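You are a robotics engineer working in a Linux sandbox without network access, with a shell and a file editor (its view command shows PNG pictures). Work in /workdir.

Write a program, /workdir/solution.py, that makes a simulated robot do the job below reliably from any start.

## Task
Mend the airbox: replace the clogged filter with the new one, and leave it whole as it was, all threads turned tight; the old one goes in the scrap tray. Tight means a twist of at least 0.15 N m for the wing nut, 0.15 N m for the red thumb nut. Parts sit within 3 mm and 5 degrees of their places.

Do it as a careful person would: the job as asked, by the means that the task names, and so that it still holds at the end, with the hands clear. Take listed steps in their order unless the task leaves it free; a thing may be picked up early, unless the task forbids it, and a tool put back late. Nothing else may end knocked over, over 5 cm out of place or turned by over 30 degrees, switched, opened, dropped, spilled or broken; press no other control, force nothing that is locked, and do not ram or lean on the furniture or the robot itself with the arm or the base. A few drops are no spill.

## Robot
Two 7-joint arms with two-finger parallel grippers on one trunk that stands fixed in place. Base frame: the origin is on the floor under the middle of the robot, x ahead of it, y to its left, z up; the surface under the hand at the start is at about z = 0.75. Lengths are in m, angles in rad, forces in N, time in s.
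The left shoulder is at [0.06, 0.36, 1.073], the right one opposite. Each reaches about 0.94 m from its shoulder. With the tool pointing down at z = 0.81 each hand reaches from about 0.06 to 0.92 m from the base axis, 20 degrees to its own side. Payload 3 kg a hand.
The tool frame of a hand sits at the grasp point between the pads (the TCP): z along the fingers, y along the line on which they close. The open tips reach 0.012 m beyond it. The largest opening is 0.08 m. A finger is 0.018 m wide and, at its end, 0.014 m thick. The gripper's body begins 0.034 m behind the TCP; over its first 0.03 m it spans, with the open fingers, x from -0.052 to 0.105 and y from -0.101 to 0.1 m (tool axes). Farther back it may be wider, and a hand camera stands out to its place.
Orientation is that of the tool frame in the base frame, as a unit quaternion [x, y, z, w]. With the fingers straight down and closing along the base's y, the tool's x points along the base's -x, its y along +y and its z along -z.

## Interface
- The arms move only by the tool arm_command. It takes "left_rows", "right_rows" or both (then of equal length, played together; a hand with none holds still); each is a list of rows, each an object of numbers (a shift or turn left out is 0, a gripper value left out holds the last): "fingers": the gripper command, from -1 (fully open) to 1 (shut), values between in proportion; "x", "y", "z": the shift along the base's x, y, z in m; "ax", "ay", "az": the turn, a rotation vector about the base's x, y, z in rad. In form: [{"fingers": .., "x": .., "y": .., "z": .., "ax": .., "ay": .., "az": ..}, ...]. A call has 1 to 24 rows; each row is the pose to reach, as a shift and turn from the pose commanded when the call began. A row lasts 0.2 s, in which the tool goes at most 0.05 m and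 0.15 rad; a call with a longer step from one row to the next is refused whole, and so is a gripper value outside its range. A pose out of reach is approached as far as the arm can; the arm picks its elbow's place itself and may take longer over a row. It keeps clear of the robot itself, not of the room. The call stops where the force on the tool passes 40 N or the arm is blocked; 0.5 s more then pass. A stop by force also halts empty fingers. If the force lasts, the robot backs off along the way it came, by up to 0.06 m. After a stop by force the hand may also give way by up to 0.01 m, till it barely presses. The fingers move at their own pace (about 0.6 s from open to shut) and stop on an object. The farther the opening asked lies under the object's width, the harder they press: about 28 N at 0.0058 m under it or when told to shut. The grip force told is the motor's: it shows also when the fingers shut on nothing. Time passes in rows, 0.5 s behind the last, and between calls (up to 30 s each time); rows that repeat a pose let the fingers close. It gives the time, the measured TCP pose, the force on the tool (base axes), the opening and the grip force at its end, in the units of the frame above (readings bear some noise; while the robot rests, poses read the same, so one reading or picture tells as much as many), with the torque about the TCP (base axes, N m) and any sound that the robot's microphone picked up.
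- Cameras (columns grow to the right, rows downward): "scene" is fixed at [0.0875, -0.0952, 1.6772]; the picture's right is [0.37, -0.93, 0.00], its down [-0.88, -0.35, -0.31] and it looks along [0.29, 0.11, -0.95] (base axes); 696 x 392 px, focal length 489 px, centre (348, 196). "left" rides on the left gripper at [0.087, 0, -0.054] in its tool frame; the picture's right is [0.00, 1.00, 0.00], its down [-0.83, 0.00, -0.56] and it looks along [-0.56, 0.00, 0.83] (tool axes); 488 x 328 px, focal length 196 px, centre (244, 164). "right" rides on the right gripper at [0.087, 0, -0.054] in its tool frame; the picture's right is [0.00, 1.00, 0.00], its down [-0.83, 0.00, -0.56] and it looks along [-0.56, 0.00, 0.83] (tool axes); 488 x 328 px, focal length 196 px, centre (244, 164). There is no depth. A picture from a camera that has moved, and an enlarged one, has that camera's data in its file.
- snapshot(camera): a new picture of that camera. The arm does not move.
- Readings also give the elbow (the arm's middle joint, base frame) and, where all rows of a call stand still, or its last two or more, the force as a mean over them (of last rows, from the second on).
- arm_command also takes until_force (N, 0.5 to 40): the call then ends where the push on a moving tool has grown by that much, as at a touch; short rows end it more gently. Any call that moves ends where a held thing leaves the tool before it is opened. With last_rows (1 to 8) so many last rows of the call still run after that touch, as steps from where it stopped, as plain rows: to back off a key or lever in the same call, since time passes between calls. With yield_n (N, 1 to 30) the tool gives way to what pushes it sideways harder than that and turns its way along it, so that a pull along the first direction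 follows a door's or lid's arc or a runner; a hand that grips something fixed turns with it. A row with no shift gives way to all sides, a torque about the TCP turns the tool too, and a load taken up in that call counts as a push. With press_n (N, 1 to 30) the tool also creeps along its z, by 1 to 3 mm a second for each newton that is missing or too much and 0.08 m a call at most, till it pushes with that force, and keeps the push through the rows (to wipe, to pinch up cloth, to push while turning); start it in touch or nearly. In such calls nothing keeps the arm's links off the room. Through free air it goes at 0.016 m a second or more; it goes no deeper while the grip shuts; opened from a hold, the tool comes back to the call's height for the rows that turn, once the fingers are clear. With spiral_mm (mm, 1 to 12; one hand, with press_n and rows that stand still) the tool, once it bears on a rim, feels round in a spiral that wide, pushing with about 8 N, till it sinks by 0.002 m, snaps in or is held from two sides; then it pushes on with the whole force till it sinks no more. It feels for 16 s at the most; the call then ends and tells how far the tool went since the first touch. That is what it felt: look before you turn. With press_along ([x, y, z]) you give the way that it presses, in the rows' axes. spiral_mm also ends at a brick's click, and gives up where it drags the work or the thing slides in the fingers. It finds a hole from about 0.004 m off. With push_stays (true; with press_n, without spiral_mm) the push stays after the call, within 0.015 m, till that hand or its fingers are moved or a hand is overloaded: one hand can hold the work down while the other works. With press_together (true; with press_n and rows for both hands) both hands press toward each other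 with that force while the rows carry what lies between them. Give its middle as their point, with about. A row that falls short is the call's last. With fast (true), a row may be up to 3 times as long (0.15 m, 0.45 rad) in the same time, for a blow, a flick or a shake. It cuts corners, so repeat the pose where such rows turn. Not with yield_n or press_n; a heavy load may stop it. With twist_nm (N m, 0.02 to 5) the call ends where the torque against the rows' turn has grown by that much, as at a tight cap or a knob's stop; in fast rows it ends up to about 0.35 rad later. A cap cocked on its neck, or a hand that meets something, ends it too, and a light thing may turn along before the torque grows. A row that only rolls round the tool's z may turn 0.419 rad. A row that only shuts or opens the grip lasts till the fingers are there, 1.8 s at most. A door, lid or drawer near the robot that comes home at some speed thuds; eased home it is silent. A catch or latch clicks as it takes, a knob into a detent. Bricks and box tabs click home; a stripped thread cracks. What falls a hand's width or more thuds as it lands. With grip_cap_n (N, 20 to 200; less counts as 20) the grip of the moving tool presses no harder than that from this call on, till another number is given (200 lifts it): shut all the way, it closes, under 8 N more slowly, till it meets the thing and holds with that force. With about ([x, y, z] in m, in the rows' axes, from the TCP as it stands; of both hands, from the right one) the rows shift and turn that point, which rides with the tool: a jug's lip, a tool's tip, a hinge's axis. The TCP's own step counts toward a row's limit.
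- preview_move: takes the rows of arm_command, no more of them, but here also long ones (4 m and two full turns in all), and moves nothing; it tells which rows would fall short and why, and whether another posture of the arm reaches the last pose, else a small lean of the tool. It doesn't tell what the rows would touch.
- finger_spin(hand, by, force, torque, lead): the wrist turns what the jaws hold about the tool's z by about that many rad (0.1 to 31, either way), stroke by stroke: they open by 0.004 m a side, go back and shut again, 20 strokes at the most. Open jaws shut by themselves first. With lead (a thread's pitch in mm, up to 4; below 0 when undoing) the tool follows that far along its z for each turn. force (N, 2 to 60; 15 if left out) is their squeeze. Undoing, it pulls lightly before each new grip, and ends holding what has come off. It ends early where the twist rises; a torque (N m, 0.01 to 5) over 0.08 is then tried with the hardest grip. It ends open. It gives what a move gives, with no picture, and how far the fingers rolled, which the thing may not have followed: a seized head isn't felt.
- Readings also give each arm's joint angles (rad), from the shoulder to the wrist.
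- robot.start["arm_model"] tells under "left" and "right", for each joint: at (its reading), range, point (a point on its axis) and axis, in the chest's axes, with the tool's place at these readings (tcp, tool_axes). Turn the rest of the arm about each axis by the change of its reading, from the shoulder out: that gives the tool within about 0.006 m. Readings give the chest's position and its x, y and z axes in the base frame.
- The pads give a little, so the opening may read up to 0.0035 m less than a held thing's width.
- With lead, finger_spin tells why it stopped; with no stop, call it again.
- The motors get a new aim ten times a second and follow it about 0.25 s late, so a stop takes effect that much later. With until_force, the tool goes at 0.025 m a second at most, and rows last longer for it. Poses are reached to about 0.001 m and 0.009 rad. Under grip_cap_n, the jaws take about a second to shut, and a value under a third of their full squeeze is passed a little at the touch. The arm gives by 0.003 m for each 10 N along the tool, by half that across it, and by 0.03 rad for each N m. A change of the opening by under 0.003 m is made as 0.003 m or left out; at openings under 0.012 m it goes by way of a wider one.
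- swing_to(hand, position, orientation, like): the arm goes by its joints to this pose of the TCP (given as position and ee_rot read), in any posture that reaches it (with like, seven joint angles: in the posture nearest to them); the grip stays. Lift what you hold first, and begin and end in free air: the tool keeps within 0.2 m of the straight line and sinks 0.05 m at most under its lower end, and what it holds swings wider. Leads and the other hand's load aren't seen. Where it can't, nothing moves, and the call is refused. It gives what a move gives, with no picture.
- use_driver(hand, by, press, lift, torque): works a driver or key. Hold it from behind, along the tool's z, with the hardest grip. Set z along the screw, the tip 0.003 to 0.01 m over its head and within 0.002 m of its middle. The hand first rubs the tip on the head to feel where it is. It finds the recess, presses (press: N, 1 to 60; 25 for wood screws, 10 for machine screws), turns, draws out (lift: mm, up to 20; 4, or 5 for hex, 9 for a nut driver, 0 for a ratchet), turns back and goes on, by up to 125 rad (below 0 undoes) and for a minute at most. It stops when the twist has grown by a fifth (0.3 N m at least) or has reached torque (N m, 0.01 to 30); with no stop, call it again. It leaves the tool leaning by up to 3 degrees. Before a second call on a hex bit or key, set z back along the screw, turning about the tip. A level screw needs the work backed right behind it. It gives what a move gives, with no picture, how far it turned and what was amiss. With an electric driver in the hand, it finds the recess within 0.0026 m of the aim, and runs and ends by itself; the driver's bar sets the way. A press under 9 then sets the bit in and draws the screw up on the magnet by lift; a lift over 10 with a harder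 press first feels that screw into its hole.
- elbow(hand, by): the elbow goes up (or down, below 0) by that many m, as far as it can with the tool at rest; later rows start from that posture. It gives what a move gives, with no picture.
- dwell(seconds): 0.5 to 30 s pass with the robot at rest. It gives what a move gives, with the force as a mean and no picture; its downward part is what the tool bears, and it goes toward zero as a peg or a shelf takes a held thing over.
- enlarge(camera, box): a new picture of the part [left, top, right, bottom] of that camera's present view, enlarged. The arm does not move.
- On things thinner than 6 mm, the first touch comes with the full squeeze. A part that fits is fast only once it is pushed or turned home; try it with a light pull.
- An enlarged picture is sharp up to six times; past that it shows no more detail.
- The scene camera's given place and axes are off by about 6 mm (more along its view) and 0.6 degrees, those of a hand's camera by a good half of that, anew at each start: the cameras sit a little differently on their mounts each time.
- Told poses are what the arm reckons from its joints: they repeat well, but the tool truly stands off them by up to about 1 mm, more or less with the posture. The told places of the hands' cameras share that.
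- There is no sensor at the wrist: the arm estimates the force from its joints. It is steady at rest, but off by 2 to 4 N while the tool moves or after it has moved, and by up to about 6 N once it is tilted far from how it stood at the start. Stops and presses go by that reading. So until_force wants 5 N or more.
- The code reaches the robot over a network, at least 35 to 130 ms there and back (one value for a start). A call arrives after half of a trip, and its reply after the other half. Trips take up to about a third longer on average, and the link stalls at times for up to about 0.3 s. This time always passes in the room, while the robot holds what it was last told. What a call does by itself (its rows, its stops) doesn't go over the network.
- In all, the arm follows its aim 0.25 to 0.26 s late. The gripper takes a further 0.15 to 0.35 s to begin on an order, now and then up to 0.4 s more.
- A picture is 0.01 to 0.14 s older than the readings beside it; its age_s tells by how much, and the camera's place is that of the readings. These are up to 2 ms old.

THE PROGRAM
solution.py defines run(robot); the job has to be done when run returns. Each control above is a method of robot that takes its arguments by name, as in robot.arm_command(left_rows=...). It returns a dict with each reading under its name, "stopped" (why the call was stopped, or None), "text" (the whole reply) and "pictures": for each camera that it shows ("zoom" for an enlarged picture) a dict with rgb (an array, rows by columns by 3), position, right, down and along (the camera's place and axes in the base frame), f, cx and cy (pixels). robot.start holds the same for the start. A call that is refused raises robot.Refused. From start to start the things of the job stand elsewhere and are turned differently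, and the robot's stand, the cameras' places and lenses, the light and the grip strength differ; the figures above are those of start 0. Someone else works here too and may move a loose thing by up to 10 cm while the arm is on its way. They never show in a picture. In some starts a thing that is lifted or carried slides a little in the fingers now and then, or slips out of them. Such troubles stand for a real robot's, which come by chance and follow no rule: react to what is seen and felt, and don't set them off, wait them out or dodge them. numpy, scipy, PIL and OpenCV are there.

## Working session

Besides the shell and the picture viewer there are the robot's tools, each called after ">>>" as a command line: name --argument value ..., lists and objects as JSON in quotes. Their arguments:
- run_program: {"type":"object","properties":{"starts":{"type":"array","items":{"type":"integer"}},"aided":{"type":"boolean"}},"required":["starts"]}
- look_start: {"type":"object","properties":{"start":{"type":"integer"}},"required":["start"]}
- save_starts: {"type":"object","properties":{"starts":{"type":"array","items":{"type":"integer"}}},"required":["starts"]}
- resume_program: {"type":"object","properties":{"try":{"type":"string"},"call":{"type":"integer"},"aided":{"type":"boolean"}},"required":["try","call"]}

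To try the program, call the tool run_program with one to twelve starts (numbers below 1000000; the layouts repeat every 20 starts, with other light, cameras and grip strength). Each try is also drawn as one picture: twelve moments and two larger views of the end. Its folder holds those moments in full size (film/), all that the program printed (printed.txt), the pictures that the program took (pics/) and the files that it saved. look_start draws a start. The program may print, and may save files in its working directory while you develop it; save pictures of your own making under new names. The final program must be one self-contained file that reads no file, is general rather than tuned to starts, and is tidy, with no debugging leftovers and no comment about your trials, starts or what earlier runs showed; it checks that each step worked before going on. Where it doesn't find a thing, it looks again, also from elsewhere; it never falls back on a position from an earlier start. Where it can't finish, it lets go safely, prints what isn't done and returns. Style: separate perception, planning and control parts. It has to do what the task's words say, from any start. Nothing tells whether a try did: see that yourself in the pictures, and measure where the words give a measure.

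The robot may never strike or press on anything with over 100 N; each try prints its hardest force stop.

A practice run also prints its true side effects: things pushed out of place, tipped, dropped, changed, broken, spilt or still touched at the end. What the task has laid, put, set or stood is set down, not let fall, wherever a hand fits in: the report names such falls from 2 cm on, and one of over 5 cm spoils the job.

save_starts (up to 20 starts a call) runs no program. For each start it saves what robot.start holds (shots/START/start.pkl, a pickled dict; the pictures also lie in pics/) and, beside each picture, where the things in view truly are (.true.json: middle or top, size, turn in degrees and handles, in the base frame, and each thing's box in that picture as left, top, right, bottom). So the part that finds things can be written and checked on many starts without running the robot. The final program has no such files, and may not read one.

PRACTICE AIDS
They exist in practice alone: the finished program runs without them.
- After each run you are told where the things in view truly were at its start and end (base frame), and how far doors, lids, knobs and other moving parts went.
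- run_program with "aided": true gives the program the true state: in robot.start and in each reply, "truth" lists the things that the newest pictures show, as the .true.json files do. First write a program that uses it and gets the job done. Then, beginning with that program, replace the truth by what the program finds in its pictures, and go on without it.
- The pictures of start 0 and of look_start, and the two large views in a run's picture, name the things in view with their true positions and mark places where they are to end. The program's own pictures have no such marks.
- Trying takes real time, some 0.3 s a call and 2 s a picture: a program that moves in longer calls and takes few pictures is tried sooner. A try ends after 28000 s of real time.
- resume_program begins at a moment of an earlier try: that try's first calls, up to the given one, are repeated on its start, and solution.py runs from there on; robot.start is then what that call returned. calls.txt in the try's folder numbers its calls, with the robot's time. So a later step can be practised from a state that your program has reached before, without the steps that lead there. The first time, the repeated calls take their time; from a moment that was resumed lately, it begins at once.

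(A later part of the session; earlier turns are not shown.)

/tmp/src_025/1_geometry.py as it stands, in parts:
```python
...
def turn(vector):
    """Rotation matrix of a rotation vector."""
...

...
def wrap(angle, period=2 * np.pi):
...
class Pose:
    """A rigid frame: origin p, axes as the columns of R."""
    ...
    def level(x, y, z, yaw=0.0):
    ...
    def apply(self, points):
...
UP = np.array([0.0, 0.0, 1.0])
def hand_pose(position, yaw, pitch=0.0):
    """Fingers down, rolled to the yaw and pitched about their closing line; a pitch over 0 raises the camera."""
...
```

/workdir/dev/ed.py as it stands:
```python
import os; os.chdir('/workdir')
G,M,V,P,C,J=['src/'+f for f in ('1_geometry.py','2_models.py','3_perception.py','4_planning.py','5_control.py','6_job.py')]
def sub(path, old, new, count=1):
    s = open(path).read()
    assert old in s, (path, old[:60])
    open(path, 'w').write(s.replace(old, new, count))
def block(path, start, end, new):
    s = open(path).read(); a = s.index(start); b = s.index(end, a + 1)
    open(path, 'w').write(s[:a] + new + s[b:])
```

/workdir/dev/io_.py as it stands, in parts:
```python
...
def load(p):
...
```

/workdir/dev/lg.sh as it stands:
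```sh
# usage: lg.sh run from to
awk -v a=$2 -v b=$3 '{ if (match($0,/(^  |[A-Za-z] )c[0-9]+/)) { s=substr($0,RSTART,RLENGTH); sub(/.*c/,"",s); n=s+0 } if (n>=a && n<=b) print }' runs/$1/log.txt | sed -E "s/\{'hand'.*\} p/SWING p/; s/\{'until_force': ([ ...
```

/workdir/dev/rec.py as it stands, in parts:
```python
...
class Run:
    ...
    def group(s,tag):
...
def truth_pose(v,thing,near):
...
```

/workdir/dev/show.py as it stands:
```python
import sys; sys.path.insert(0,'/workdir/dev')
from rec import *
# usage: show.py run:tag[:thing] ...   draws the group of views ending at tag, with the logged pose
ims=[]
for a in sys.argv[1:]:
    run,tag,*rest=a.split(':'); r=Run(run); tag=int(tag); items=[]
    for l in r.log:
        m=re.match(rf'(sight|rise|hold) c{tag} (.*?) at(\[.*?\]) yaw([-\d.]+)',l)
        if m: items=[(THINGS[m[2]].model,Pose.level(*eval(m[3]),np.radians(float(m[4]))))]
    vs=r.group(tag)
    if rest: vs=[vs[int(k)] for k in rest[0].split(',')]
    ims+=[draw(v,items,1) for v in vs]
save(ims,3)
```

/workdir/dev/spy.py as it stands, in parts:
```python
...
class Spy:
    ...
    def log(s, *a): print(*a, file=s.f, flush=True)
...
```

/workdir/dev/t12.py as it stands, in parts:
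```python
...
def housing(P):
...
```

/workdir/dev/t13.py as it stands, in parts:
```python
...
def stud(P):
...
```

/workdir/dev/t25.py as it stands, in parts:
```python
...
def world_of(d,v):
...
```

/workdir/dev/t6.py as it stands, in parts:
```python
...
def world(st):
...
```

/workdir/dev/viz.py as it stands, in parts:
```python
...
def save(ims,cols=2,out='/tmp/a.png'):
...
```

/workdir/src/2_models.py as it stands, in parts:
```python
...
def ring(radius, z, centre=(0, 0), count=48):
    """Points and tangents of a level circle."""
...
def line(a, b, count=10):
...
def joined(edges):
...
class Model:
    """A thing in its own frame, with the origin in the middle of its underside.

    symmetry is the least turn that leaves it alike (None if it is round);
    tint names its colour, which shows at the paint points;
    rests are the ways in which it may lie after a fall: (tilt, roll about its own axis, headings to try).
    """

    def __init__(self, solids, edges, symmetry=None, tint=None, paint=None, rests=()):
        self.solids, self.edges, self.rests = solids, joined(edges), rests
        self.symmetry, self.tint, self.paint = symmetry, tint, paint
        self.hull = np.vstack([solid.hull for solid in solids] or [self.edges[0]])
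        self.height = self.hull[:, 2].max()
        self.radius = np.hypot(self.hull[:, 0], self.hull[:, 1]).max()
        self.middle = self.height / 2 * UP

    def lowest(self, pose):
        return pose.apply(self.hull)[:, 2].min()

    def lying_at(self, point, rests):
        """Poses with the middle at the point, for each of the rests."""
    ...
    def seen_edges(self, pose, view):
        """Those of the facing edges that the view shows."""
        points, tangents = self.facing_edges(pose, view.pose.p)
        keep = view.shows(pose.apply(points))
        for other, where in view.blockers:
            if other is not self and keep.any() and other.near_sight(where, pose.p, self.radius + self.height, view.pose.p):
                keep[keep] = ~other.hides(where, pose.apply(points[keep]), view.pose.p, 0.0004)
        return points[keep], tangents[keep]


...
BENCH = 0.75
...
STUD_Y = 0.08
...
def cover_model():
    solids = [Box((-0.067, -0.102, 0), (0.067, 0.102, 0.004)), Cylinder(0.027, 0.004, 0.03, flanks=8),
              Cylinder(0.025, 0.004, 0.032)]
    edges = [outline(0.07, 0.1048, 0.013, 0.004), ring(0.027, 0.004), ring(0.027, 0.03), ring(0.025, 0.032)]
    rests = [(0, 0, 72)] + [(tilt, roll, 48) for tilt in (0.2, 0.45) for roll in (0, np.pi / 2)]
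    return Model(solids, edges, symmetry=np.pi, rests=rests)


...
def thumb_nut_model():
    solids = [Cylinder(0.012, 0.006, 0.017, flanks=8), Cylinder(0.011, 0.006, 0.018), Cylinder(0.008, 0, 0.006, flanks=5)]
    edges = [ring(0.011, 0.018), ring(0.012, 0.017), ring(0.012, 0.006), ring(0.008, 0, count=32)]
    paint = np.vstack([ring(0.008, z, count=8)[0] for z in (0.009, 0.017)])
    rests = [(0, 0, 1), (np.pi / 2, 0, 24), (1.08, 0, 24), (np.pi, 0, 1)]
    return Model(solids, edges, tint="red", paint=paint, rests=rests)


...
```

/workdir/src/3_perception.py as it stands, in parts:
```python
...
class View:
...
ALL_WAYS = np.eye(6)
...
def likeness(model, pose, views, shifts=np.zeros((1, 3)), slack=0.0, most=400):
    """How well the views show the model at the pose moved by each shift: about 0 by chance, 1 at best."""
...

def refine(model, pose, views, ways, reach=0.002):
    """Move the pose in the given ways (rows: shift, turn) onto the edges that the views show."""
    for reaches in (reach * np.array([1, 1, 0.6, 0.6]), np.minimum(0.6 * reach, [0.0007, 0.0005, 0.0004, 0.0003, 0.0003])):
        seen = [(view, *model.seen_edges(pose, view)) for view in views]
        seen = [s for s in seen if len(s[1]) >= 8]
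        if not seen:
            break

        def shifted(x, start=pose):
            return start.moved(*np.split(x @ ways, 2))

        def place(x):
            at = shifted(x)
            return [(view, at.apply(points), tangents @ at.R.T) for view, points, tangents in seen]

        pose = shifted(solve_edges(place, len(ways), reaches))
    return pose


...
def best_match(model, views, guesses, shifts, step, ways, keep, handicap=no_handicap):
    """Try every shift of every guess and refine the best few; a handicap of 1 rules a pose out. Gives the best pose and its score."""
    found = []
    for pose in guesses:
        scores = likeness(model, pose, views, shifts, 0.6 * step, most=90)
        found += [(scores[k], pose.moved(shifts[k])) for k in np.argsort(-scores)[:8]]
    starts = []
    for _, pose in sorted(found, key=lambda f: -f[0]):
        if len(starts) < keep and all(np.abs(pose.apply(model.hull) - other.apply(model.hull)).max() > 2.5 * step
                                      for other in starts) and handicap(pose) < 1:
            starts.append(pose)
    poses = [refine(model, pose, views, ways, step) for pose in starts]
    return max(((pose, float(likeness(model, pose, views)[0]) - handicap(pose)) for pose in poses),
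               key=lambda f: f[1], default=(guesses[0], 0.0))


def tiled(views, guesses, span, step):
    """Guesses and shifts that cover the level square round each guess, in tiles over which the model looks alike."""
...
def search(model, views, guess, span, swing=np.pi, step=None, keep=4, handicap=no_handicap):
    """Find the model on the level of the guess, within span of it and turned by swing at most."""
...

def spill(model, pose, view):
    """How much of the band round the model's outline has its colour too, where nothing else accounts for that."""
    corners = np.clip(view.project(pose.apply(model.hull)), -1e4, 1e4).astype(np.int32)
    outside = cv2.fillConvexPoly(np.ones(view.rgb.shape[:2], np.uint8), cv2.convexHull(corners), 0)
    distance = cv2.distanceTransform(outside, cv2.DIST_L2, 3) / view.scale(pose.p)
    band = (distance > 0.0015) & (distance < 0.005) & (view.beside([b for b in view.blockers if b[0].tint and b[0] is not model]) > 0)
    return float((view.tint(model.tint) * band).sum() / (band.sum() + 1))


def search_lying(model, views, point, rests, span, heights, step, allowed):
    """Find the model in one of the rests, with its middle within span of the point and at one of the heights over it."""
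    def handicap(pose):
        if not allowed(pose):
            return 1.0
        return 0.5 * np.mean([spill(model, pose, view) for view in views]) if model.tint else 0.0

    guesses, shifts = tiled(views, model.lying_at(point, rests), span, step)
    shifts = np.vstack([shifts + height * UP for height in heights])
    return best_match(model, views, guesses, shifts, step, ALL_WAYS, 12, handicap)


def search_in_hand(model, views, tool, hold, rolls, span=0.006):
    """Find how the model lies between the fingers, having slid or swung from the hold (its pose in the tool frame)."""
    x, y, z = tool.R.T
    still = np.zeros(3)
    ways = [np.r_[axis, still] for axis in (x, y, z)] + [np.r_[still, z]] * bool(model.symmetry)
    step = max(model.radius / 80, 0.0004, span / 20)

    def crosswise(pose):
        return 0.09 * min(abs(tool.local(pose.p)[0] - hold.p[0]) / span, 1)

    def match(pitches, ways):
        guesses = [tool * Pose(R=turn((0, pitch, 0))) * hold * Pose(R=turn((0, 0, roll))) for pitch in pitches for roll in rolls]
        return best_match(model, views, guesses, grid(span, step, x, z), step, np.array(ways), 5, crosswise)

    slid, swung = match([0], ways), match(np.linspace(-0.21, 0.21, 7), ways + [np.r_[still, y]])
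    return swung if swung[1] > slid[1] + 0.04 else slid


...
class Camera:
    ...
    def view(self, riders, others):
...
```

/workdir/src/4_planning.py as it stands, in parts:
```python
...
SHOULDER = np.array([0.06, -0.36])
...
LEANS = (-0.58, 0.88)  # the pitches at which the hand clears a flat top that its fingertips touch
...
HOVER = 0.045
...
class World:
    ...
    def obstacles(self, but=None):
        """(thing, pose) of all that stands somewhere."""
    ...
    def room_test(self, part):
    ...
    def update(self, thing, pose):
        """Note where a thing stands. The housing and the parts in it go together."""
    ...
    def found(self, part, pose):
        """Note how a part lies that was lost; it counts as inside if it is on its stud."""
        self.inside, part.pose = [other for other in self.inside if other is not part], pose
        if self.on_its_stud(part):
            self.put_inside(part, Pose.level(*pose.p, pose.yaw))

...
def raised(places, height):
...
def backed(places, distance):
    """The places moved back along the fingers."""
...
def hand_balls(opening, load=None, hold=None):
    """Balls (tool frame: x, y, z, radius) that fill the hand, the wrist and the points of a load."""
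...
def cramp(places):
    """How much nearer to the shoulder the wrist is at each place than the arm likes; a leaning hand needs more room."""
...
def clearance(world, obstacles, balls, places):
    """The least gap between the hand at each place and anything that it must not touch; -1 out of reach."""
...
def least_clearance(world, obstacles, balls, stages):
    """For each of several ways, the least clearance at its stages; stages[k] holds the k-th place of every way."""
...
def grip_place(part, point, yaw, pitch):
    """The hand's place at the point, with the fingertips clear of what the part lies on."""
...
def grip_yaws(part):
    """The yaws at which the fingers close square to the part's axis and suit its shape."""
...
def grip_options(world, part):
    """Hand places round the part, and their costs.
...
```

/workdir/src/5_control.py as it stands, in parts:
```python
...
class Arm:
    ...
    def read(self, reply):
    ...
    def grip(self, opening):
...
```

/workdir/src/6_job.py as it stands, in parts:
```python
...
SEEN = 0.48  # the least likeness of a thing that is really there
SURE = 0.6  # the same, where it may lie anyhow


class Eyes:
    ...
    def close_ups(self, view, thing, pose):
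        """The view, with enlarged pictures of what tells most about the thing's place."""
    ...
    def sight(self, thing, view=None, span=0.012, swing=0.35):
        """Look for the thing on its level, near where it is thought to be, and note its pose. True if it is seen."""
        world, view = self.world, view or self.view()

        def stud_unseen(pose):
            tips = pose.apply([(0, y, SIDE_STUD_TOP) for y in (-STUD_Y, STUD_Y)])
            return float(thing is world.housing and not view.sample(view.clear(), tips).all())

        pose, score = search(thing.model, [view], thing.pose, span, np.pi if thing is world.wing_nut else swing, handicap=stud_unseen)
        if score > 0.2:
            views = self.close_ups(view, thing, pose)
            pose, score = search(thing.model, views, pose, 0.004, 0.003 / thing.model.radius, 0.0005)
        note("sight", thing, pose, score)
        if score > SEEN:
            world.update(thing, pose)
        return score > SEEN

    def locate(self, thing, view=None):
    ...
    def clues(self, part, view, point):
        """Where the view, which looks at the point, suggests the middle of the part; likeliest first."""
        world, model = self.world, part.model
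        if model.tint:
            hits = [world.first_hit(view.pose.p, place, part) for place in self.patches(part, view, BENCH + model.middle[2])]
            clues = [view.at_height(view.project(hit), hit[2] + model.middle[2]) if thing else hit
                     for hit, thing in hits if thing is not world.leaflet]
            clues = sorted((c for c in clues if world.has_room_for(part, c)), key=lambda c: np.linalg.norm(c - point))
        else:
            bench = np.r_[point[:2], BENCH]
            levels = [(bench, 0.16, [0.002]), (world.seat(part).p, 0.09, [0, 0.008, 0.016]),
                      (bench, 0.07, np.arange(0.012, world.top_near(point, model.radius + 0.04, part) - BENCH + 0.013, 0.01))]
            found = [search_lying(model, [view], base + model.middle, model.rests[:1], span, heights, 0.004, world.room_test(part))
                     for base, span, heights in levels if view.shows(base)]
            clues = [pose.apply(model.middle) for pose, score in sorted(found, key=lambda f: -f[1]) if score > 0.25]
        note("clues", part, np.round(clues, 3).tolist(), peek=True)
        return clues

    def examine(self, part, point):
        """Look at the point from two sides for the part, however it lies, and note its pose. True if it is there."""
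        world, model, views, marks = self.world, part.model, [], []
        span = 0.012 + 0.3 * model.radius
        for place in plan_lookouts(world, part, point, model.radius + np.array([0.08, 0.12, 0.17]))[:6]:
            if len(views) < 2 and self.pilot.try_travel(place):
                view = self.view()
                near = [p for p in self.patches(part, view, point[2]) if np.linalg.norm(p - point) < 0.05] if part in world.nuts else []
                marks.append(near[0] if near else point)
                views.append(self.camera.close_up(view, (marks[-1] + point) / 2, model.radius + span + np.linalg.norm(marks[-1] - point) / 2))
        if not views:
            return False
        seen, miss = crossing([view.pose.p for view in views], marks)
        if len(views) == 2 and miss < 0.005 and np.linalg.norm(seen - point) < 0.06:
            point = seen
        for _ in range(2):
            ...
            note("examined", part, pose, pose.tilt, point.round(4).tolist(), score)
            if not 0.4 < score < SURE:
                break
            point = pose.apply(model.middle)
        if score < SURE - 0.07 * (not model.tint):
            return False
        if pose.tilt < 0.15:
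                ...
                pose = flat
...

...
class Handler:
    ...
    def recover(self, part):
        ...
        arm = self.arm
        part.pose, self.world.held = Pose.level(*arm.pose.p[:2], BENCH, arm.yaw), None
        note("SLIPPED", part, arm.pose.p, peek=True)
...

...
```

```bash
cd /workdir; python3 - <<'EOF'
import sys; sys.path.insert(0,'dev')
from ed import *
sub(M,'''    rests are the ways in which it may lie after a fall: (tilt, roll about its own axis, headings to try).
    """

    def __init__(self, solids, edges, symmetry=None, tint=None, paint=None, rests=()):
        self.solids, self.edges, self.rests = solids, joined(edges), rests
''','''    rests are the ways in which it may lie after a fall: (tilt, roll about its own axis, headings to try);
    marks are fine lines that tell it from other things, and make up its detailed model.
    """

    def __init__(self, solids, edges, symmetry=None, tint=None, paint=None, rests=(), marks=()):
        self.solids, self.edges, self.rests = solids, joined(edges), rests
        self.detailed = Model(solids, [*edges, *marks], symmetry, tint, paint, rests) if marks else self
''')
sub(M,'if other is not self and keep.any()','if other.detailed is not self.detailed and keep.any()')
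sub(M,'''    return Model(solids, edges, symmetry=np.pi, rests=rests)''','''    marks = [line((s * x, -0.083, 0.0045), (s * x, 0.083, 0.0045), 20) for s in (-1, 1) for x in (0.036, 0.046, 0.056)]
    marks += [ring(0.0037, 0.004, (0, y), 12) for y in (-STUD_Y, STUD_Y)]
    return Model(solids, edges, symmetry=np.pi, rests=rests, marks=marks)''')
EOF
sh dev/lg.sh 028_start56 160 190 | grep -v "^  c" | cut -c1-210; cat > /tmp/v.py <<'EOF'
import sys; sys.path.insert(0,'/workdir/dev')
from t25 import *
np.set_printoptions(precision=3)
d='runs/028_start56'; r=Run(d); tags=[t for t in sorted(r.R) if t<=183 and 'zoom' in r.F[t]][-2:]; vs=[r.view(t) for t in tags]; w,T=world_of(d,vs[-1]); part=T['left thumb nut']; model=part.model
point=np.array([.409,.113,.761]); span=.016
pose,score=search_lying(model,vs,point,model.rests,span,np.arange(-0.6,0.61,0.15)*span,.0015,w.room_test(part)); w.found(part,pose); print(pose.p,pose.R[:,2],score)
pickle.dump((pose.p,pose.R),open('/tmp/p56.pkl','wb'))
places,costs=grip_options(w,part); ob=w.obstacles(part); B=hand_balls(part.ready)
g=clearance(w,ob,B,raised(places,.004)); k=np.argsort(-g)[:8]
for i in k: print(places[i],round(g[i],4),[(t.name,round(float(clearance(w,[(t,p)],B,raised(places[i:i+1],.004))[0]),4)) for t,p in ob if t.name in('housing','cover','scrap tray')])
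save([r.view(t-1).rgb for t in tags],2)
EOF
python3 /tmp/v.py
```

```text
sight c162 left thumb nut at[0.4797,0.0353,0.8301] yaw-32.4 err[-0.34 -0.69  0.08] tyaw1.0 tilt0 0.7665
grip c162 left thumb nut [0.48,0.035,0.846,-0.039,0.0]
SLIPPED c169 left thumb nut [0.35 0.12 0.87] T([0.409,0.113,0.761],15.0,62) H([0.49,-0.046],-92.0)
HUNT c171 left thumb nut
clues c175 left thumb nut [[0.412,0.111,0.759]] T([0.409,0.113,0.761],15.0,62) H([0.49,-0.046],-92.0)
examined c183 left thumb nut at[0.4027,0.1166,0.7557] yaw-26.4 err[ 0.82  0.13 -1.  ] tyaw105.0 tilt62 1.0753 [0.411,0.1128,0.7589] 0.6990
TROUBLE c183 Traceback (most recent call last):
  File "solution.py",line 2091,in run
    to_do[0][1]()
    ~~~~~~~~~~~^^
  File "solution.py",line 2045,in take_off
    self.handler.set_aside(part)
    ~~~~~~~~~~~~~~~~~~~~~~^^^^^^
  File "solution.py",line 1860,in set_aside
    self.carry(part,partial(self.park,avoid),lambda: not avoid and part not in world.inside and stands_free(world,part))
    ~~~~~~~~~~^^^^^^^^^^^^^^^^^^^^^^^^^^^^^^^^^^^^^^^^^^^^^^^^^^^^^^^^^^^^^^^^^^^^^^^^^^^^^^^^^^^^^^^^^^^^^^^^^^^^^^^^^^^^^^
  File "solution.py",line 1849,in carry
    self.pick(part)
    ~~~~~~~~~^^^^^^
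  File "solution.py",line 1692,in pick
    self.reach_for(part,failed)
    ~~~~~~~~~~~~~~^^^^^^^^^^^^^^
  File "solution.py",line 1675,in reach_for
    self.hover_over(part,failed)
    ~~~~~~~~~~~~~~~^^^^^^^^^^^^^^
  File "solution.py",line 1663,in hover_over
    raise Failure(f"the {part.name} lies where the hand cannot get at it")
<run_path>.Failure: the left thumb nut lies where the hand cannot get at it

[0.403 0.116 0.756] [ 0.775 -0.449  0.444] 0.6644252142950879
[0.41  0.112 0.765 1.047 0.75 ] 0.0005 [('housing', 0.0013), ('scrap tray', 0.0005), ('cover', 0.0059)]
[0.41  0.112 0.764 1.309 0.4  ] -0.0009 [('housing', 0.0088), ('scrap tray', -0.0009), ('cover', 0.0074)]
[0.41  0.112 0.764 1.047 0.88 ] -0.0013 [('housing', 0.0068), ('scrap tray', -0.0013), ('cover', 0.0108)]
[0.41  0.112 0.763 1.309 0.2  ] -0.0023 [('housing', -0.0023), ('scrap tray', 0.0028), ('cover', 0.0023)]
[0.41  0.112 0.763 1.571 0.2  ] -0.0031 [('housing', -0.0023), ('scrap tray', -0.0031), ('cover', 0.0023)]
[0.41  0.112 0.765 0.785 0.75 ] -0.0041 [('housing', -0.0041), ('scrap tray', -0.0012), ('cover', 0.0041)]
[0.41  0.112 0.765 1.047 0.6  ] -0.0047 [('housing', -0.0047), ('scrap tray', 0.0002), ('cover', 0.0047)]
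[0.41  0.112 0.764 0.785 0.88 ] -0.0047 [('housing', -0.0047), ('scrap tray', -0.0013), ('cover', 0.0047)]
```

View /tmp/a.png

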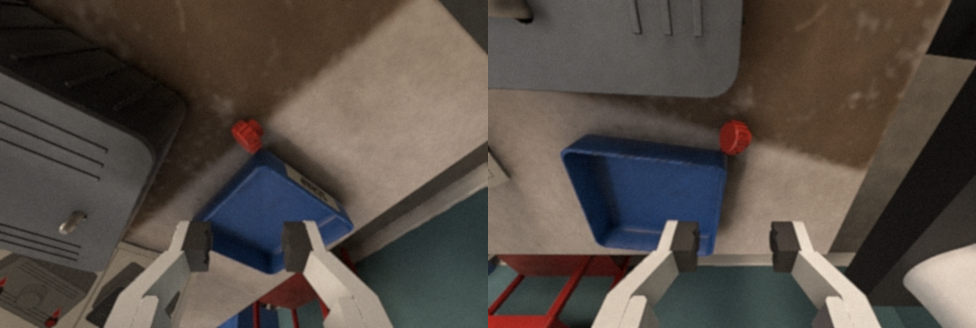

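```bash
cd /workdir; cat dev/t22.py
```

```text
from t20 import *
def job(st):
    w,o=parked(st); rng=np.random.default_rng(st); im=plot(w,{},str(st)); px=lambda p:(int((0.5-p[1])*300),int((0.92-p[0])*300)); out={}
    for part,rests in ((w.thumb_nuts[0],[0,1,2]),(w.wing_nut,[0,1,3]),(w.plate,[0])):
        keep=part.pose; ok=n=0
        while n<45:
            a=w.seat(part).p+(keep.p-w.seat(part).p)*rng.random(); p=a[:2]+rng.normal(size=2)*0.05
            r=part.model.rests[rng.choice(rests)]; L=part.model.lying_at(np.r_[p,.76],[r]); pose=L[rng.integers(len(L))]
            pose=pose.moved((0,0,BENCH-part.model.lowest(pose)))
            if min(t.distance(pose.apply(part.model.hull),q).min() for t,q in w.obstacles(part))<0 or w.corner.local(pose.p)[0]<0 or w.corner.local(pose.p)[1]>0: continue
            part.pose=pose; g=plan_grips(w,part); n+=1; alt=not g and in_the_way(w,part); ok+=np.array([bool(g),bool(alt)])
            cv2.circle(im,px(p),2,(0,170,0) if g else (255,140,0) if alt else (255,0,255),-1)
        part.pose=keep; out[part.name]=ok/n
    return out,im
if __name__=='__main__':
    with Pool(2) as p: R=p.map(job,[s for s in CORN if s!=1])
    for k in R[0][0]: print(k,np.mean([r[0][k] for r in R],0))
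    save([i for _,i in R],3)
```

```bash
cd /workdir; python3 - <<'EOF'
import sys; sys.path.insert(0,'dev')
from ed import *
block(P,'def grip_options','def in_the_way','''PITCHES = {0.0, -0.2, 0.2, -0.4, 0.4, 0.6, 0.75, *LEANS, -0.8, 1.1, 1.3}


def square_grips(world, part):
    """Hand places square to the part, and their costs.

    Best is a grip that holds the part upright under an upright hand; next best one from which it can be stood up.
    """
    options = []
    for yaw in grip_yaws(part):
        axis = turn(-yaw * UP) @ part.pose.R[:, 2]
        tilt = np.arctan2(axis[0], axis[2])
        twist = abs(wrap(yaw - part.pose.yaw, 2 * np.pi if part is world.cover else np.pi)) * bool(part.model.symmetry)
        for pitch in PITCHES | {round(float(np.clip(tilt, -0.8, 1.3)), 2)}:
            lean = wrap(pitch - tilt)
            left_over = abs(lean - np.clip(lean, *LEANS))
            if abs(lean) < 0.3 if part.spread else left_over == 0 or part in world.nuts:
                cost = 0.3 * abs(lean) + left_over + 0.1 * (twist > 0.1) + 0.02 * twist
                options.append((grip_place(part, part.pose.apply(part.grip_z * UP), yaw, pitch), cost))
    return options


def any_grips(world, part):
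    """Hand places that take a nut anyhow, down to a pinch with the tips, only to fetch it out into the open; and their costs."""
    return [(grip_place(part, hand_pose(part.middle, yaw, pitch).apply((aside, 0, -short)), yaw, pitch), 0.1 * abs(pitch) + 15 * (abs(aside) + short))
            for yaw, pitch, aside, short in product(np.arange(-15, 31) * np.pi / 18, PITCHES, (0, -0.005, 0.005), (0, 0.004, 0.008))
            if part in world.nuts]


def plan_grips(world, part, failed=(), without=None):
    """The hand's places for taking the part, with their clearances, best first; as if the thing named were not there."""
    if part in world.inside:
        bearing = np.arctan2(*(part.pose.p[:2] - SHOULDER)[::-1])
        yaw = bearing + wrap(part.pose.yaw - bearing, np.pi) if part.flat_sided else world.housing.pose.yaw
        return [(grip_place(part, part.pose.apply(part.grip_z * UP), yaw, 0.0), 0.0)]
    obstacles = [(thing, pose) for thing, pose in world.obstacles(but=part) if thing is not without]
    grips = []
    for rank, kind in enumerate((square_grips, any_grips)):
        if options := kind(world, part):
            places, costs = (np.array(column) for column in zip(*options))
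            gaps = least_clearance(world, obstacles, hand_balls(part.ready), [raised(places, 0.004), backed(places, 0.025), backed(places, HOVER)])
            costs += 3 * rank + 0.002 * np.abs(places[:, 3]) - np.minimum(gaps, 0.03) + 30 * np.maximum(0.006 - gaps, 0) + 2 * cramp(places)
            for place in failed:
                costs += 2.0 * (np.abs(places - place)[:, 3:].max(1) < 0.15)
            grips += [(cost, place, gap) for cost, place, gap in zip(costs, places, gaps) if gap > 0.001]
        if len(grips) > len(failed) + 1:
            break
    return [(place, gap) for _, place, gap in sorted(grips, key=lambda grip: grip[0])]


''')
EOF
cat dev/t20.py | head -12; time python3 dev/t22.py
```

```text
from t6 import *
from multiprocessing import Pool
def parked(st):
    w=world(st); o=[]
    for n in w.parts[:6]: w.put_inside(n)
    for p in (*w.thumb_nuts,w.cover,w.wing_nut,w.plate):
        t0=time.process_time(); w.take(p,p.usual_hold())
        s=plan_parking(w); w.held=None; o.append(round(time.process_time()-t0,1))
        if s is None: o.append('NONE'); continue
        p.pose=Pose.level(*s[0],s[1])
    return w,o
def job(st):
right thumb nut [0.9333 0.0537]
wing nut [0.9111 0.0593]
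end plate [0.9889 0.0074]
real	3m59.820s
user	7m29.337s
sys	0m8.053s
```

View /tmp/a.png

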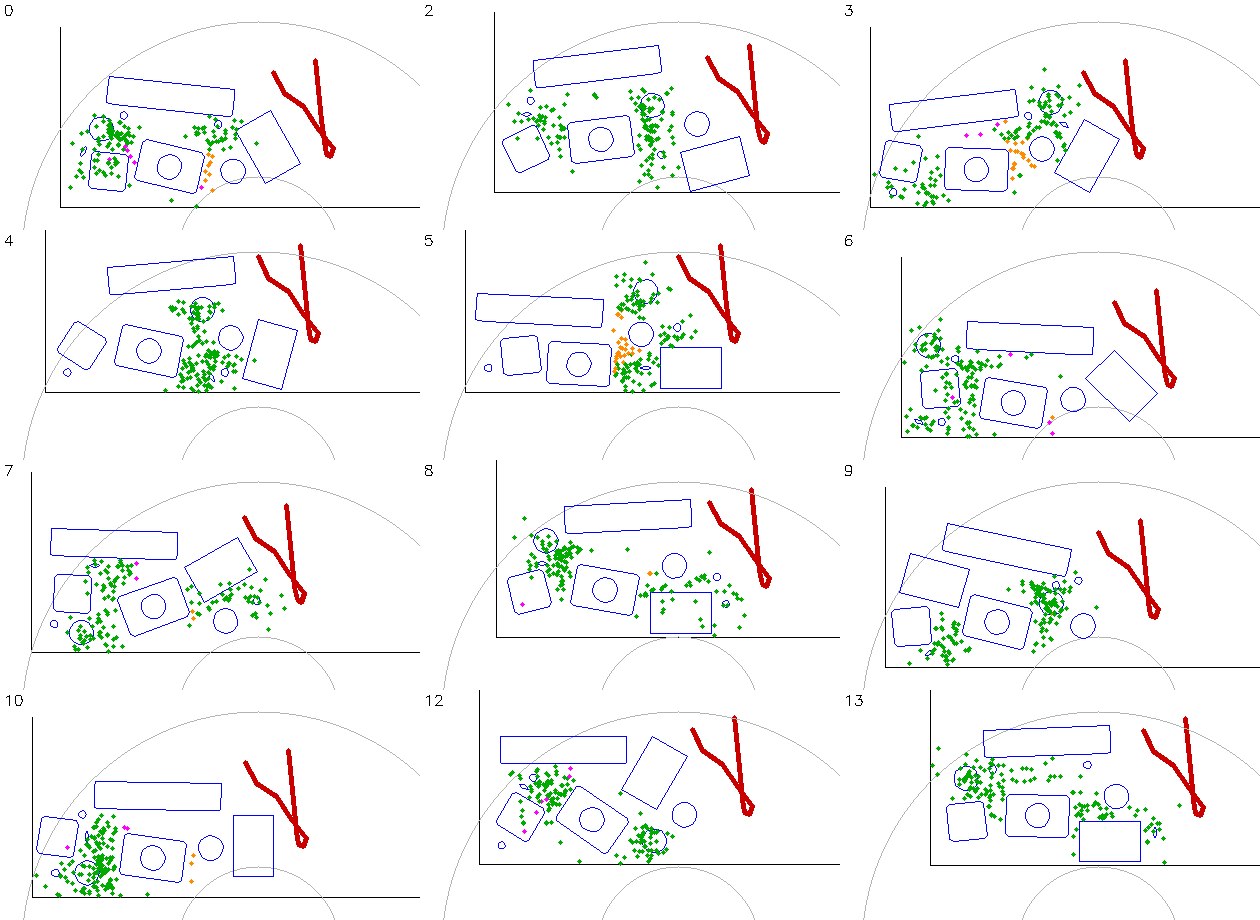

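```bash
cd /workdir; python3 - <<'EOF'
import sys; sys.path.insert(0,'dev')
from ed import *
sub(P,'''        """Note how a part lies that was lost; it counts as inside if it is on its stud."""
''','''        """Note how a part lies that was lost, taking it to have turned as little as may be. It counts as inside if it is on its stud."""
        if abs(wrap(pose.yaw - part.pose.yaw)) > np.pi / 2:
            pose = pose * Pose.level(0, 0, 0, np.pi)
''')
sub(J,'''        part.pose, self.world.held = Pose.level(*arm.pose.p[:2], BENCH, arm.yaw), None''','''        part.pose, self.world.held = Pose.level(*arm.pose.p[:2], BENCH, (arm.pose * self.world.hold).yaw), None''')
sub(J,'''        world, model = self.world, part.model
        if model.tint:''','''        world, model = self.world, part.model.detailed
        if model.tint:''')
sub(J,'''            clues = [pose.apply(model.middle) for pose, score in sorted(found, key=lambda f: -f[1]) if score > 0.25]''',
'''            found.sort(key=lambda f: 0.7 * np.linalg.norm((f[0].p - point)[:2]) - f[1])
            clues = [pose.apply(model.middle) for pose, score in found if score > 0.2]''')
sub(J,'world, model, views, marks = self.world, part.model, [], []','world, model, views, marks = self.world, part.model.detailed, [], []')
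sub(J,'''            if not 0.4 < score < SURE:
                break
            point = pose.apply(model.middle)
        if score < SURE - 0.07 * (not model.tint):
            return False''','''            if score < 0.7 * sure or np.abs(pose.apply(model.middle) - point).max() < 0.5 * span:
                break
            point = pose.apply(model.middle)
        if score < sure:
            return False''')
sub(J,'''        span = 0.012 + 0.3 * model.radius
''','''        span, sure = 0.012 + 0.3 * model.radius, 0.6 if model.tint else 0.4 if part is world.cover else 0.53
''')
sub(J,'SURE = 0.6  # the same, where it may lie anyhow\n','')
sub(J,'''        if score > SEEN:
            world.update(thing, pose)
        return score > SEEN
''','''        unmoved = np.linalg.norm(pose.p - thing.pose.p) < 0.003 and abs(wrap(pose.yaw - thing.pose.yaw)) < 0.03
        seen = score > SEEN - 0.12 * unmoved
        if seen:
            world.update(thing, pose)
        return seen
''')
EOF
cat > dev/sc.py <<'EOF'
import sys,glob,re,numpy as np,collections
S=collections.defaultdict(list)
for f in [f for a in sys.argv[1:] for f in glob.glob(f'runs/{a}_start*/log.txt')]:
    for l in open(f):
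        m=re.match(r'(sight|hold|rise|stud|calibrated|surroundings) c\d+ ?([a-z ]*?) ?(at\[|\[|0\.)',l)
        if not m: continue
        name=m[2].replace('left ','').replace('right ','')
        if m[1]=='surroundings':
            for k,x in zip(('tray','filter','corner','leaflet'),l.split()[2:]): S['sur '+k].append(float(x))
            continue
        e=re.search(r'err\[(.*?)\]',l); e=e and max(abs(float(x)) for x in e[1].split())
        s=float(re.search(r' ([-\d.]+) p\[',l)[1] if m[1]=='hold' else l.split()[-2 if m[1]=='rise' else -1])
        S[m[1]+' '+name+(' WRONG' if e and e>6 and 'tray' not in name else '')].append(s)
for k in sorted(S): a=np.sort(S[k]); print(f'{k:28s} n{len(a)} low',a[:3].round(2),'med',np.median(a).round(2),'max',a[-1].round(2))
EOF
python3 dev/sc.py 028 025
```

```text
calibrated                   n25 low [-0.05  0.37  0.48] med 0.59 max 0.68
hold clogged filter          n19 low [0.66 0.68 0.68] med 0.72 max 0.78
hold cover                   n37 low [0.58 0.6  0.61] med 0.7 max 0.8
hold end plate               n35 low [0.58 0.58 0.59] med 0.7 max 0.83
hold new filter              n18 low [0.79 0.81 0.81] med 0.83 max 0.87
hold thumb nut               n70 low [0.57 0.57 0.59] med 0.76 max 0.81
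hold thumb nut WRONG         n2 low [0.53 0.72] med 0.63 max 0.72
hold wing nut                n37 low [0.71 0.72 0.76] med 0.79 max 0.83
rise thumb nut               n96 low [0.54 0.62 0.63] med 0.77 max 0.81
rise wing nut                n45 low [0.65 0.65 0.66] med 0.74 max 0.8
rise wing nut WRONG          n1 low [0.22] med 0.22 max 0.22
sight clogged filter         n39 low [0.67 0.68 0.69] med 0.79 max 0.86
sight cover                  n145 low [0.54 0.56 0.56] med 0.71 max 0.82
sight end plate              n78 low [0.65 0.65 0.65] med 0.73 max 0.86
sight housing                n88 low [0.62 0.63 0.64] med 0.73 max 0.8
sight housing WRONG          n7 low [0.17 0.18 0.22] med 0.27 max 0.65
sight new filter             n38 low [0.81 0.84 0.85] med 0.88 max 0.92
sight scrap tray             n38 low [0.5  0.52 0.53] med 0.64 max 0.83
sight thumb nut              n200 low [0.45 0.47 0.51] med 0.77 max 0.83
sight thumb nut WRONG        n4 low [0.35 0.42 0.45] med 0.44 max 0.63
sight wing nut               n101 low [0.69 0.69 0.71] med 0.8 max 0.84
sight wing nut WRONG         n2 low [0.72 0.74] med 0.73 max 0.74
stud                         n43 low [0.57 0.58 0.59] med 0.75 max 0.85
sur corner                   n24 low [0.37 0.44 0.48] med 0.79 max 0.93
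sur filter                   n24 low [0.82 0.83 0.84] med 0.91 max 0.93
sur leaflet                  n24 low [0.49 0.53 0.55] med 0.66 max 0.74
sur tray                     n24 low [0.78 0.79 0.82] med 0.86 max 0.9
```

```bash
cd /workdir; python3 - <<'EOF'
import glob,re
for f in sorted(glob.glob('runs/02[58]_start*/log.txt')):
    for l in open(f):
        e=re.search(r'err\[(.*?)\]',l)
        if l.startswith(('sight','hold')) and e and 'tray' not in l and max(abs(float(x)) for x in e[1].split())>6 and ('nut' in l): print(f[5:16],l[:150].rstrip())
        if l.startswith('calibrated') and float(l.split()[-1])<.45: print(f[5:16],l.rstrip())
        if l.startswith('sight') and 'thumb' in l and float(l.split()[-1])<.55: print(f[5:16],'LOW',l[:150].rstrip())
EOF
```

```text
025_start40 sight c481 right thumb nut at[0.5197, -0.3231, 0.75] yaw29.9 err[-7.33 -1.15 -2.  ] tyaw-13.0 tilt83 0.3546
025_start40 LOW sight c481 right thumb nut at[0.5197, -0.3231, 0.75] yaw29.9 err[-7.33 -1.15 -2.  ] tyaw-13.0 tilt83 0.3546
025_start40 hold c534 right thumb nut at[0.3997, -0.2538, 0.7941] yaw89.9 err[ 0.72  5.19 -6.9 ] tyaw153.0 tilt64 0.5265 p[ 0.33  0.07 20.86] r[ 0.   20.25  0.  ]
025_start42 sight c377 wing nut at[0.4425, -0.108, 0.8332] yaw-172.4 err[-5.46 -1.    6.2 ] tyaw188.0 tilt0 0.7225
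025_start42 sight c380 wing nut at[0.4436, -0.1085, 0.8332] yaw-169.6 err[-4.38 -1.54  6.2 ] tyaw188.0 tilt0 0.7390
025_start43 sight c78 right thumb nut at[0.2684, 0.3391, 0.75] yaw0.2 err[-11.64   0.06   0.  ] tyaw22.0 tilt0 0.4459
025_start43 LOW sight c78 right thumb nut at[0.2684, 0.3391, 0.75] yaw0.2 err[-11.64   0.06   0.  ] tyaw22.0 tilt0 0.4459
025_start43 LOW sight c107 left thumb nut at[0.3562, 0.1238, 0.824] yaw-2.1 err[-1.78 -1.17  0.  ] tyaw-2.0 tilt0 0.4524
025_start43 LOW sight c126 left thumb nut at[0.3574, 0.1247, 0.8239] yaw-7.1 err[-0.63 -0.3  -0.11] tyaw-2.0 tilt0 0.5129
025_start43 LOW sight c150 left thumb nut at[0.357, 0.1249, 0.8298] yaw-7.1 err[-1.03 -0.1  -0.16] tyaw1.0 tilt0 0.5346
025_start46 calibrated c28 [-0.27  1.58 -0.37] 0.3694
025_start48 hold c100 right thumb nut at[0.4269, -0.5261, 0.7916] yaw60.1 err[ 4.63  8.22 -3.52] tyaw-41.0 tilt0 0.7241 p[ 1.42  0.31 20.56] r[ 0.   32.41 -0.  ]
025_start48 LOW sight c121 left thumb nut at[0.4954, -0.0375, 0.824] yaw-9.9 err[-5.58  0.49  0.  ] tyaw-10.0 tilt0 0.4681
025_start48 LOW sight c163 left thumb nut at[0.5026, -0.0377, 0.8301] yaw7.5 err[ 0.56 -0.67  0.06] tyaw222.0 tilt0 0.5471
025_start48 LOW sight c178 left thumb nut at[0.5901, 0.1434, 0.75] yaw0.1 err[ 1.05 -0.59  0.  ] tyaw233.0 tilt0 0.5174
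025_start50 sight c76 right thumb nut at[0.3, 0.3268, 0.75] yaw-0.3 err[-8.96 -0.15  0.  ] tyaw4.0 tilt0 0.4246
025_start50 LOW sight c76 right thumb nut at[0.3, 0.3268, 0.75] yaw-0.3 err[-8.96 -0.15  0.  ] tyaw4.0 tilt0 0.4246
028_start56 calibrated c28 [-30.81   1.46   3.38] -0.0504
028_start58 sight c490 right thumb nut at[0.5922, 0.147, 0.75] yaw-0.2 err[-7.84 -0.02  0.  ] tyaw0.0 tilt0 0.6297
```

```bash
cd /workdir; sh dev/lg.sh 028_start58 484 500 | cut -c1-170; grep "right thumb" runs/028_start58/log.txt | sed -n 8,12p | cut -c1-150; python3 dev/show.py 028_start58:490
```

```text
sight c485 cover at[0.4489,-0.0046,0.82] yaw-1.3 err[-0.06  0.39  0.  ] tyaw-1.0 tilt0 0.7249
STEP c485 11
  c486 t787 n1  p[0.4483,-0.0047,0.8851] y-0.02 F[-0.8,0.7,-1.4] w0.036 g0.0 q0.2,0.1  
  c487 t789 n8  p[0.5959,0.1473,0.885] y-0.01 F[-1.0,-0.2,-0.6] w0.036 g0.1 q0.8,0.1  
  c488 t790 n3  p[0.596,0.1472,0.8114] y-0.01 F[-1.6,1.8,-3.2] w0.036 g0.1 q0.9,0.1  
sight c490 right thumb nut at[0.5922,0.147,0.75] yaw-0.2 err[-7.84 -0.02  0.  ] tyaw0.0 tilt0 0.6297
  c491 t792 n1  p[0.5922,0.1469,0.8109] y-0.01 F[-1.8,1.2,-3.1] w0.036 g0.0 q0.9,0.1  
grip c491 right thumb nut [0.592,0.147,0.766,-0.004,0.0]
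  c492 t793 n5 uf8 p[0.5923,0.1467,0.788] y-0.01 F[0.0,1.3,-2.5] w0.036 g0.1 q1.0,0.1  
  c493 t795 n6 uf8 p[0.5924,0.1467,0.7661] y-0.01 F[0.4,-0.3,-2.0] w0.036 g0.1 q1.0,0.1  
  c494 t796 n1  p[0.5914,0.147,0.7662] y-0.01 F[0.7,-0.5,-1.7] w0.0231 g29.1 q1.0,0.1  
  c495 t798 n3  p[0.5917,0.1471,0.7913] y-0.01 F[-0.2,1.9,-1.6] w0.0231 g29.3 q0.9,0.1  
  c496 t799 n4  p[0.5918,0.1468,0.889] y-0.01 F[-0.6,0.3,-2.0] w0.0231 g29.3 q0.8,0.1  
  c497 t802 n10  p[0.4468,-0.0849,0.8893] y-0.03 F[-1.7,0.0,-2.3] w0.0231 g28.8 q0.1,0.1  
  c498 t802 n1  p[0.447,-0.0848,0.8771] y-0.03 F[-2.8,-0.6,-1.2] w0.0231 g28.4 q0.1,0.1  
sight c500 cover at[0.4488,-0.0045,0.82] yaw-1.2 err[-0.19  0.48  0.  ] tyaw-1.0 tilt0 0.7398
sight c88 right thumb nut at[0.5962, 0.1473, 0.75] yaw-0.2 err[-3.8   0.33  0.  ] tyaw0.0 tilt0 0.6358
sight c490 right thumb nut at[0.5922, 0.147, 0.75] yaw-0.2 err[-7.84 -0.02  0.  ] tyaw0.0 tilt0 0.6297
grip c491 right thumb nut [0.592, 0.147, 0.766, -0.004, 0.0]
hold c501 right thumb nut at[0.455, -0.0851, 0.8613] yaw-1.6 err[ 0.01 -0.09  0.28] tyaw0.0 tilt0 0.6903 p[-8.04 -0.09 15.82] r[-0.   -0.12 -0.  ]
fit c507 right thumb nut -0.0001 [-0.45  0.13]
```

View /tmp/a.png

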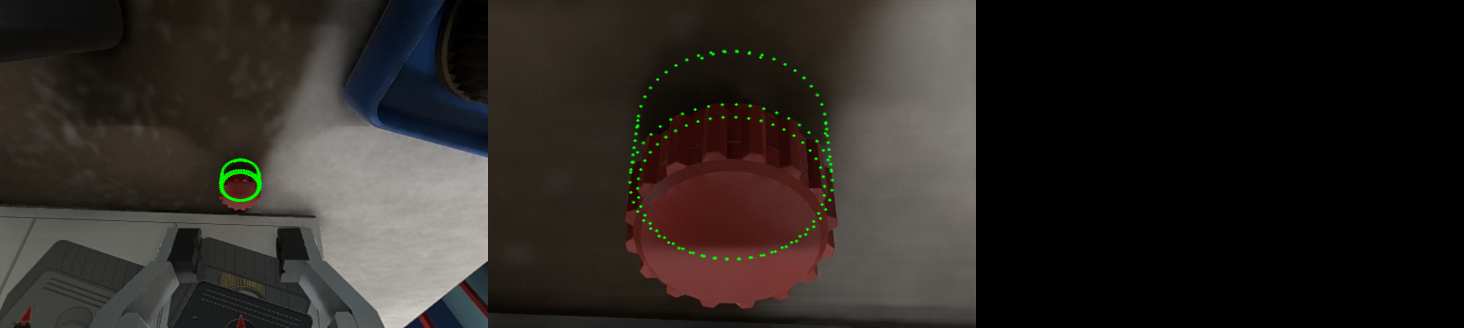

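```bash
cd /workdir; python3 - <<'EOF'
import sys; sys.path.insert(0,'dev')
from ed import *
s=open(V).read(); a=s.index('def spill('); b=s.index('def search_lying'); sp=s[a:b]; s=s[:a]+s[b:]; s=s.replace('def refine(',sp+'def refine(',1); open(V,'w').write(s)
block(V,'def search_lying','def search_in_hand','''def search_lying(model, views, point, rests, span, heights, step, allowed):
    """Find the model in one of the rests, with its middle within span of the point and at one of the heights over it."""
    guesses, shifts = tiled(views, model.lying_at(point, rests), span, step)
    shifts = np.vstack([shifts + height * UP for height in heights])
    return best_match(model, views, guesses, shifts, step, ALL_WAYS, 12, lambda pose: float(not allowed(pose)))


''')
sub(V,'''    poses = [refine(model, pose, views, ways, step) for pose in starts]
    return max(((pose, float(likeness(model, pose, views)[0]) - handicap(pose)) for pose in poses),
               key=lambda f: f[1], default=(guesses[0], 0.0))
''','''    found = []
    for start in starts:
        pose = refine(model, start, views, ways, step)
        spilt = np.mean([spill(model, pose, view) for view in views]) if model.tint else 0.0
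        found.append((pose, float(likeness(model, pose, views)[0] - handicap(pose) - min(0.6 * spilt, 0.12))))
    return max(found, key=lambda f: f[1], default=(guesses[0], 0.0))
''')
sub(M,'paint = np.vstack([ring(0.008, z, count=8)[0] for z in (0.009, 0.017)])','paint = np.vstack([ring(0.01, z, count=10)[0] for z in (0.008, 0.017)])')
EOF
cat > dev/t27.py <<'EOF'
# re-run the two-stage sight on recorded views
from t25 import *
np.set_printoptions(precision=1)
R=[]
for d in [d for a in sys.argv[2:] for d in sorted(glob.glob('runs/'+a))]:
    r=Run(d)
    for l in r.log:
        m=re.match(r'sight c(\d+) (.*?) at(\[.*?\]) yaw([-\d.]+).*tilt0 ([-\d.]+)$',l)
        if not m or not re.search(sys.argv[1],m[2]): continue
        vs=r.group(int(m[1])); th=THINGS[m[2]]; g=[Pose(p,R_) for n,p,R_ in vs[0].rec['others'] if n==m[2]][0]; t=truth_pose(vs[0],th,g.p)
        p,s=search(th.model,vs[:1],g,.012,np.pi if 'wing' in m[2] else .35)
        if s>.2: p,s=search(th.model,vs,p,.004,.003/th.model.radius,.0005)
        e=np.abs(p.p-t.p)[:2].max()*1e3; R.append((e,s))
        if (e>2.2 or s<.55) and 'tray' not in m[2]: print(d[5:],m[1],m[2],round(e,1),round(s,2),'was',m[5])
a=np.array(R); print(len(a),'err',np.percentile(a[:,0],[50,90,100]),'score',np.percentile(a[:,1],[0,5,50])*100)
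EOF
(python3 dev/t27.py thumb '028_start5*' '025_start4[38]' > /tmp/o1 &  (python3 dev/t27.py wing '028_start*'; python3 dev/t27.py tray '028_start*'; python3 dev/t27.py housing '028_start*' 025_start48 ) > /tmp/o2; wait); cat /tmp/o1 /tmp/o2
```

```text
85 err [0.7 1.2 1.6] score [68.2 72.8 78. ]
50 err [0.5 1.3 1.6] score [64.2 69.9 78.6]
20 err [0.8 1.3 1.4] score [53.5 54.6 64.1]
028_start60 472 housing 8.9 0.43 was 0.4313
025_start48 533 housing 17.2 0.65 was 0.6475
025_start48 537 housing 3.5 0.45 was 0.4430
025_start48 542 housing 29.2 0.0 was 0.2694
025_start48 544 housing 29.2 0.05 was 0.1825
025_start48 548 housing 29.2 0.0 was 0.1676
025_start48 552 housing 23.6 0.7 was 0.2221
71 err [ 0.6  1.5 29.2] score [ 0.  44.1 73.1]
```

```bash
cd /workdir; python3 - <<'EOF'
import sys; sys.path.insert(0,'dev')
from ed import *
sub(J,'''        pose, score = search(thing.model, [view], thing.pose, span, np.pi if thing is world.wing_nut else swing, handicap=stud_unseen)
        if score > 0.2:
            views = self.close_ups(view, thing, pose)
            pose, score = search(thing.model, views, pose, 0.004, 0.003 / thing.model.radius, 0.0005)
''','''        def near(views, guess):
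            return search(thing.model, views, guess, 0.004, 0.003 / thing.model.radius, 0.0005)

        wide = search(thing.model, [view], thing.pose, span, np.pi if thing is world.wing_nut else swing, handicap=stud_unseen)
        pose, score = max(wide, near([view], thing.pose), key=lambda f: f[1])
        if score > 0.2:
            pose, score = near(self.close_ups(view, thing, pose), pose)
''')
EOF
cat > /tmp/v.py <<'EOF'
import sys; sys.path.insert(0,'/workdir/dev')
from t25 import *
np.set_printoptions(precision=1)
for d,c in (('028_start60',472),('025_start48',533)):
    r=Run(d); vs=r.group(c); th=THINGS['housing']; g=[Pose(p,R_) for n,p,R_ in vs[0].rec['others'] if n=='housing'][0]; t=truth_pose(vs[0],th,g.p)
    p,s=search(th.model,vs[:1],g,.004,.003/th.model.radius,.0005); print((g.p-t.p)*1e3,np.degrees(g.yaw-t.yaw),(p.p-t.p)*1e3,s,search(th.model,vs[:1],g,.012,.35)[1])
d='runs/028_start56'; r=Run(d); v=r.view([t for t in sorted(r.R) if t<=183][-1]); w,T=world_of(d,v); part=T['left thumb nut']; w.found(part,Pose(*pickle.load(open('/tmp/p56.pkl','rb'))))
np.set_printoptions(precision=3); t0=time.time(); print(plan_grips(w,part)[:3],time.time()-t0)
EOF
python3 /tmp/v.py; sh dev/lg.sh 028_start56 1 30 | cut -c1-120 | grep -v "^  c"; python3 dev/show.py 028_start56:6 028_start56:8 028_start56:11:0 028_start56:14 028_start56:18:0
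```

```text
[0.1 0.3 0. ] -0.3797784447365797 [-0.1  0.1  0. ] 0.7212136463437837 0.3893957959587401
[-0.3 -0.8  0. ] 2.1594150500630884 [ 1.6 -0.4  0. ] 0.49635012871809703 0.5824590916750716
[(array([0.41 , 0.112, 0.764, 1.222, 0.4  ]), np.float64(0.0015768716697528266)), (array([0.408, 0.108, 0.765, 1.222, 0.6  ]), np.float64(0.0010343439875094475)), (array([0.411, 0.115, 0.767, 1.222, 0.4  ]), np.float64(0.0012015380077213447))] 0.4513983726501465
calibrated c28 [-30.81   1.46   3.38] -0.0504
```

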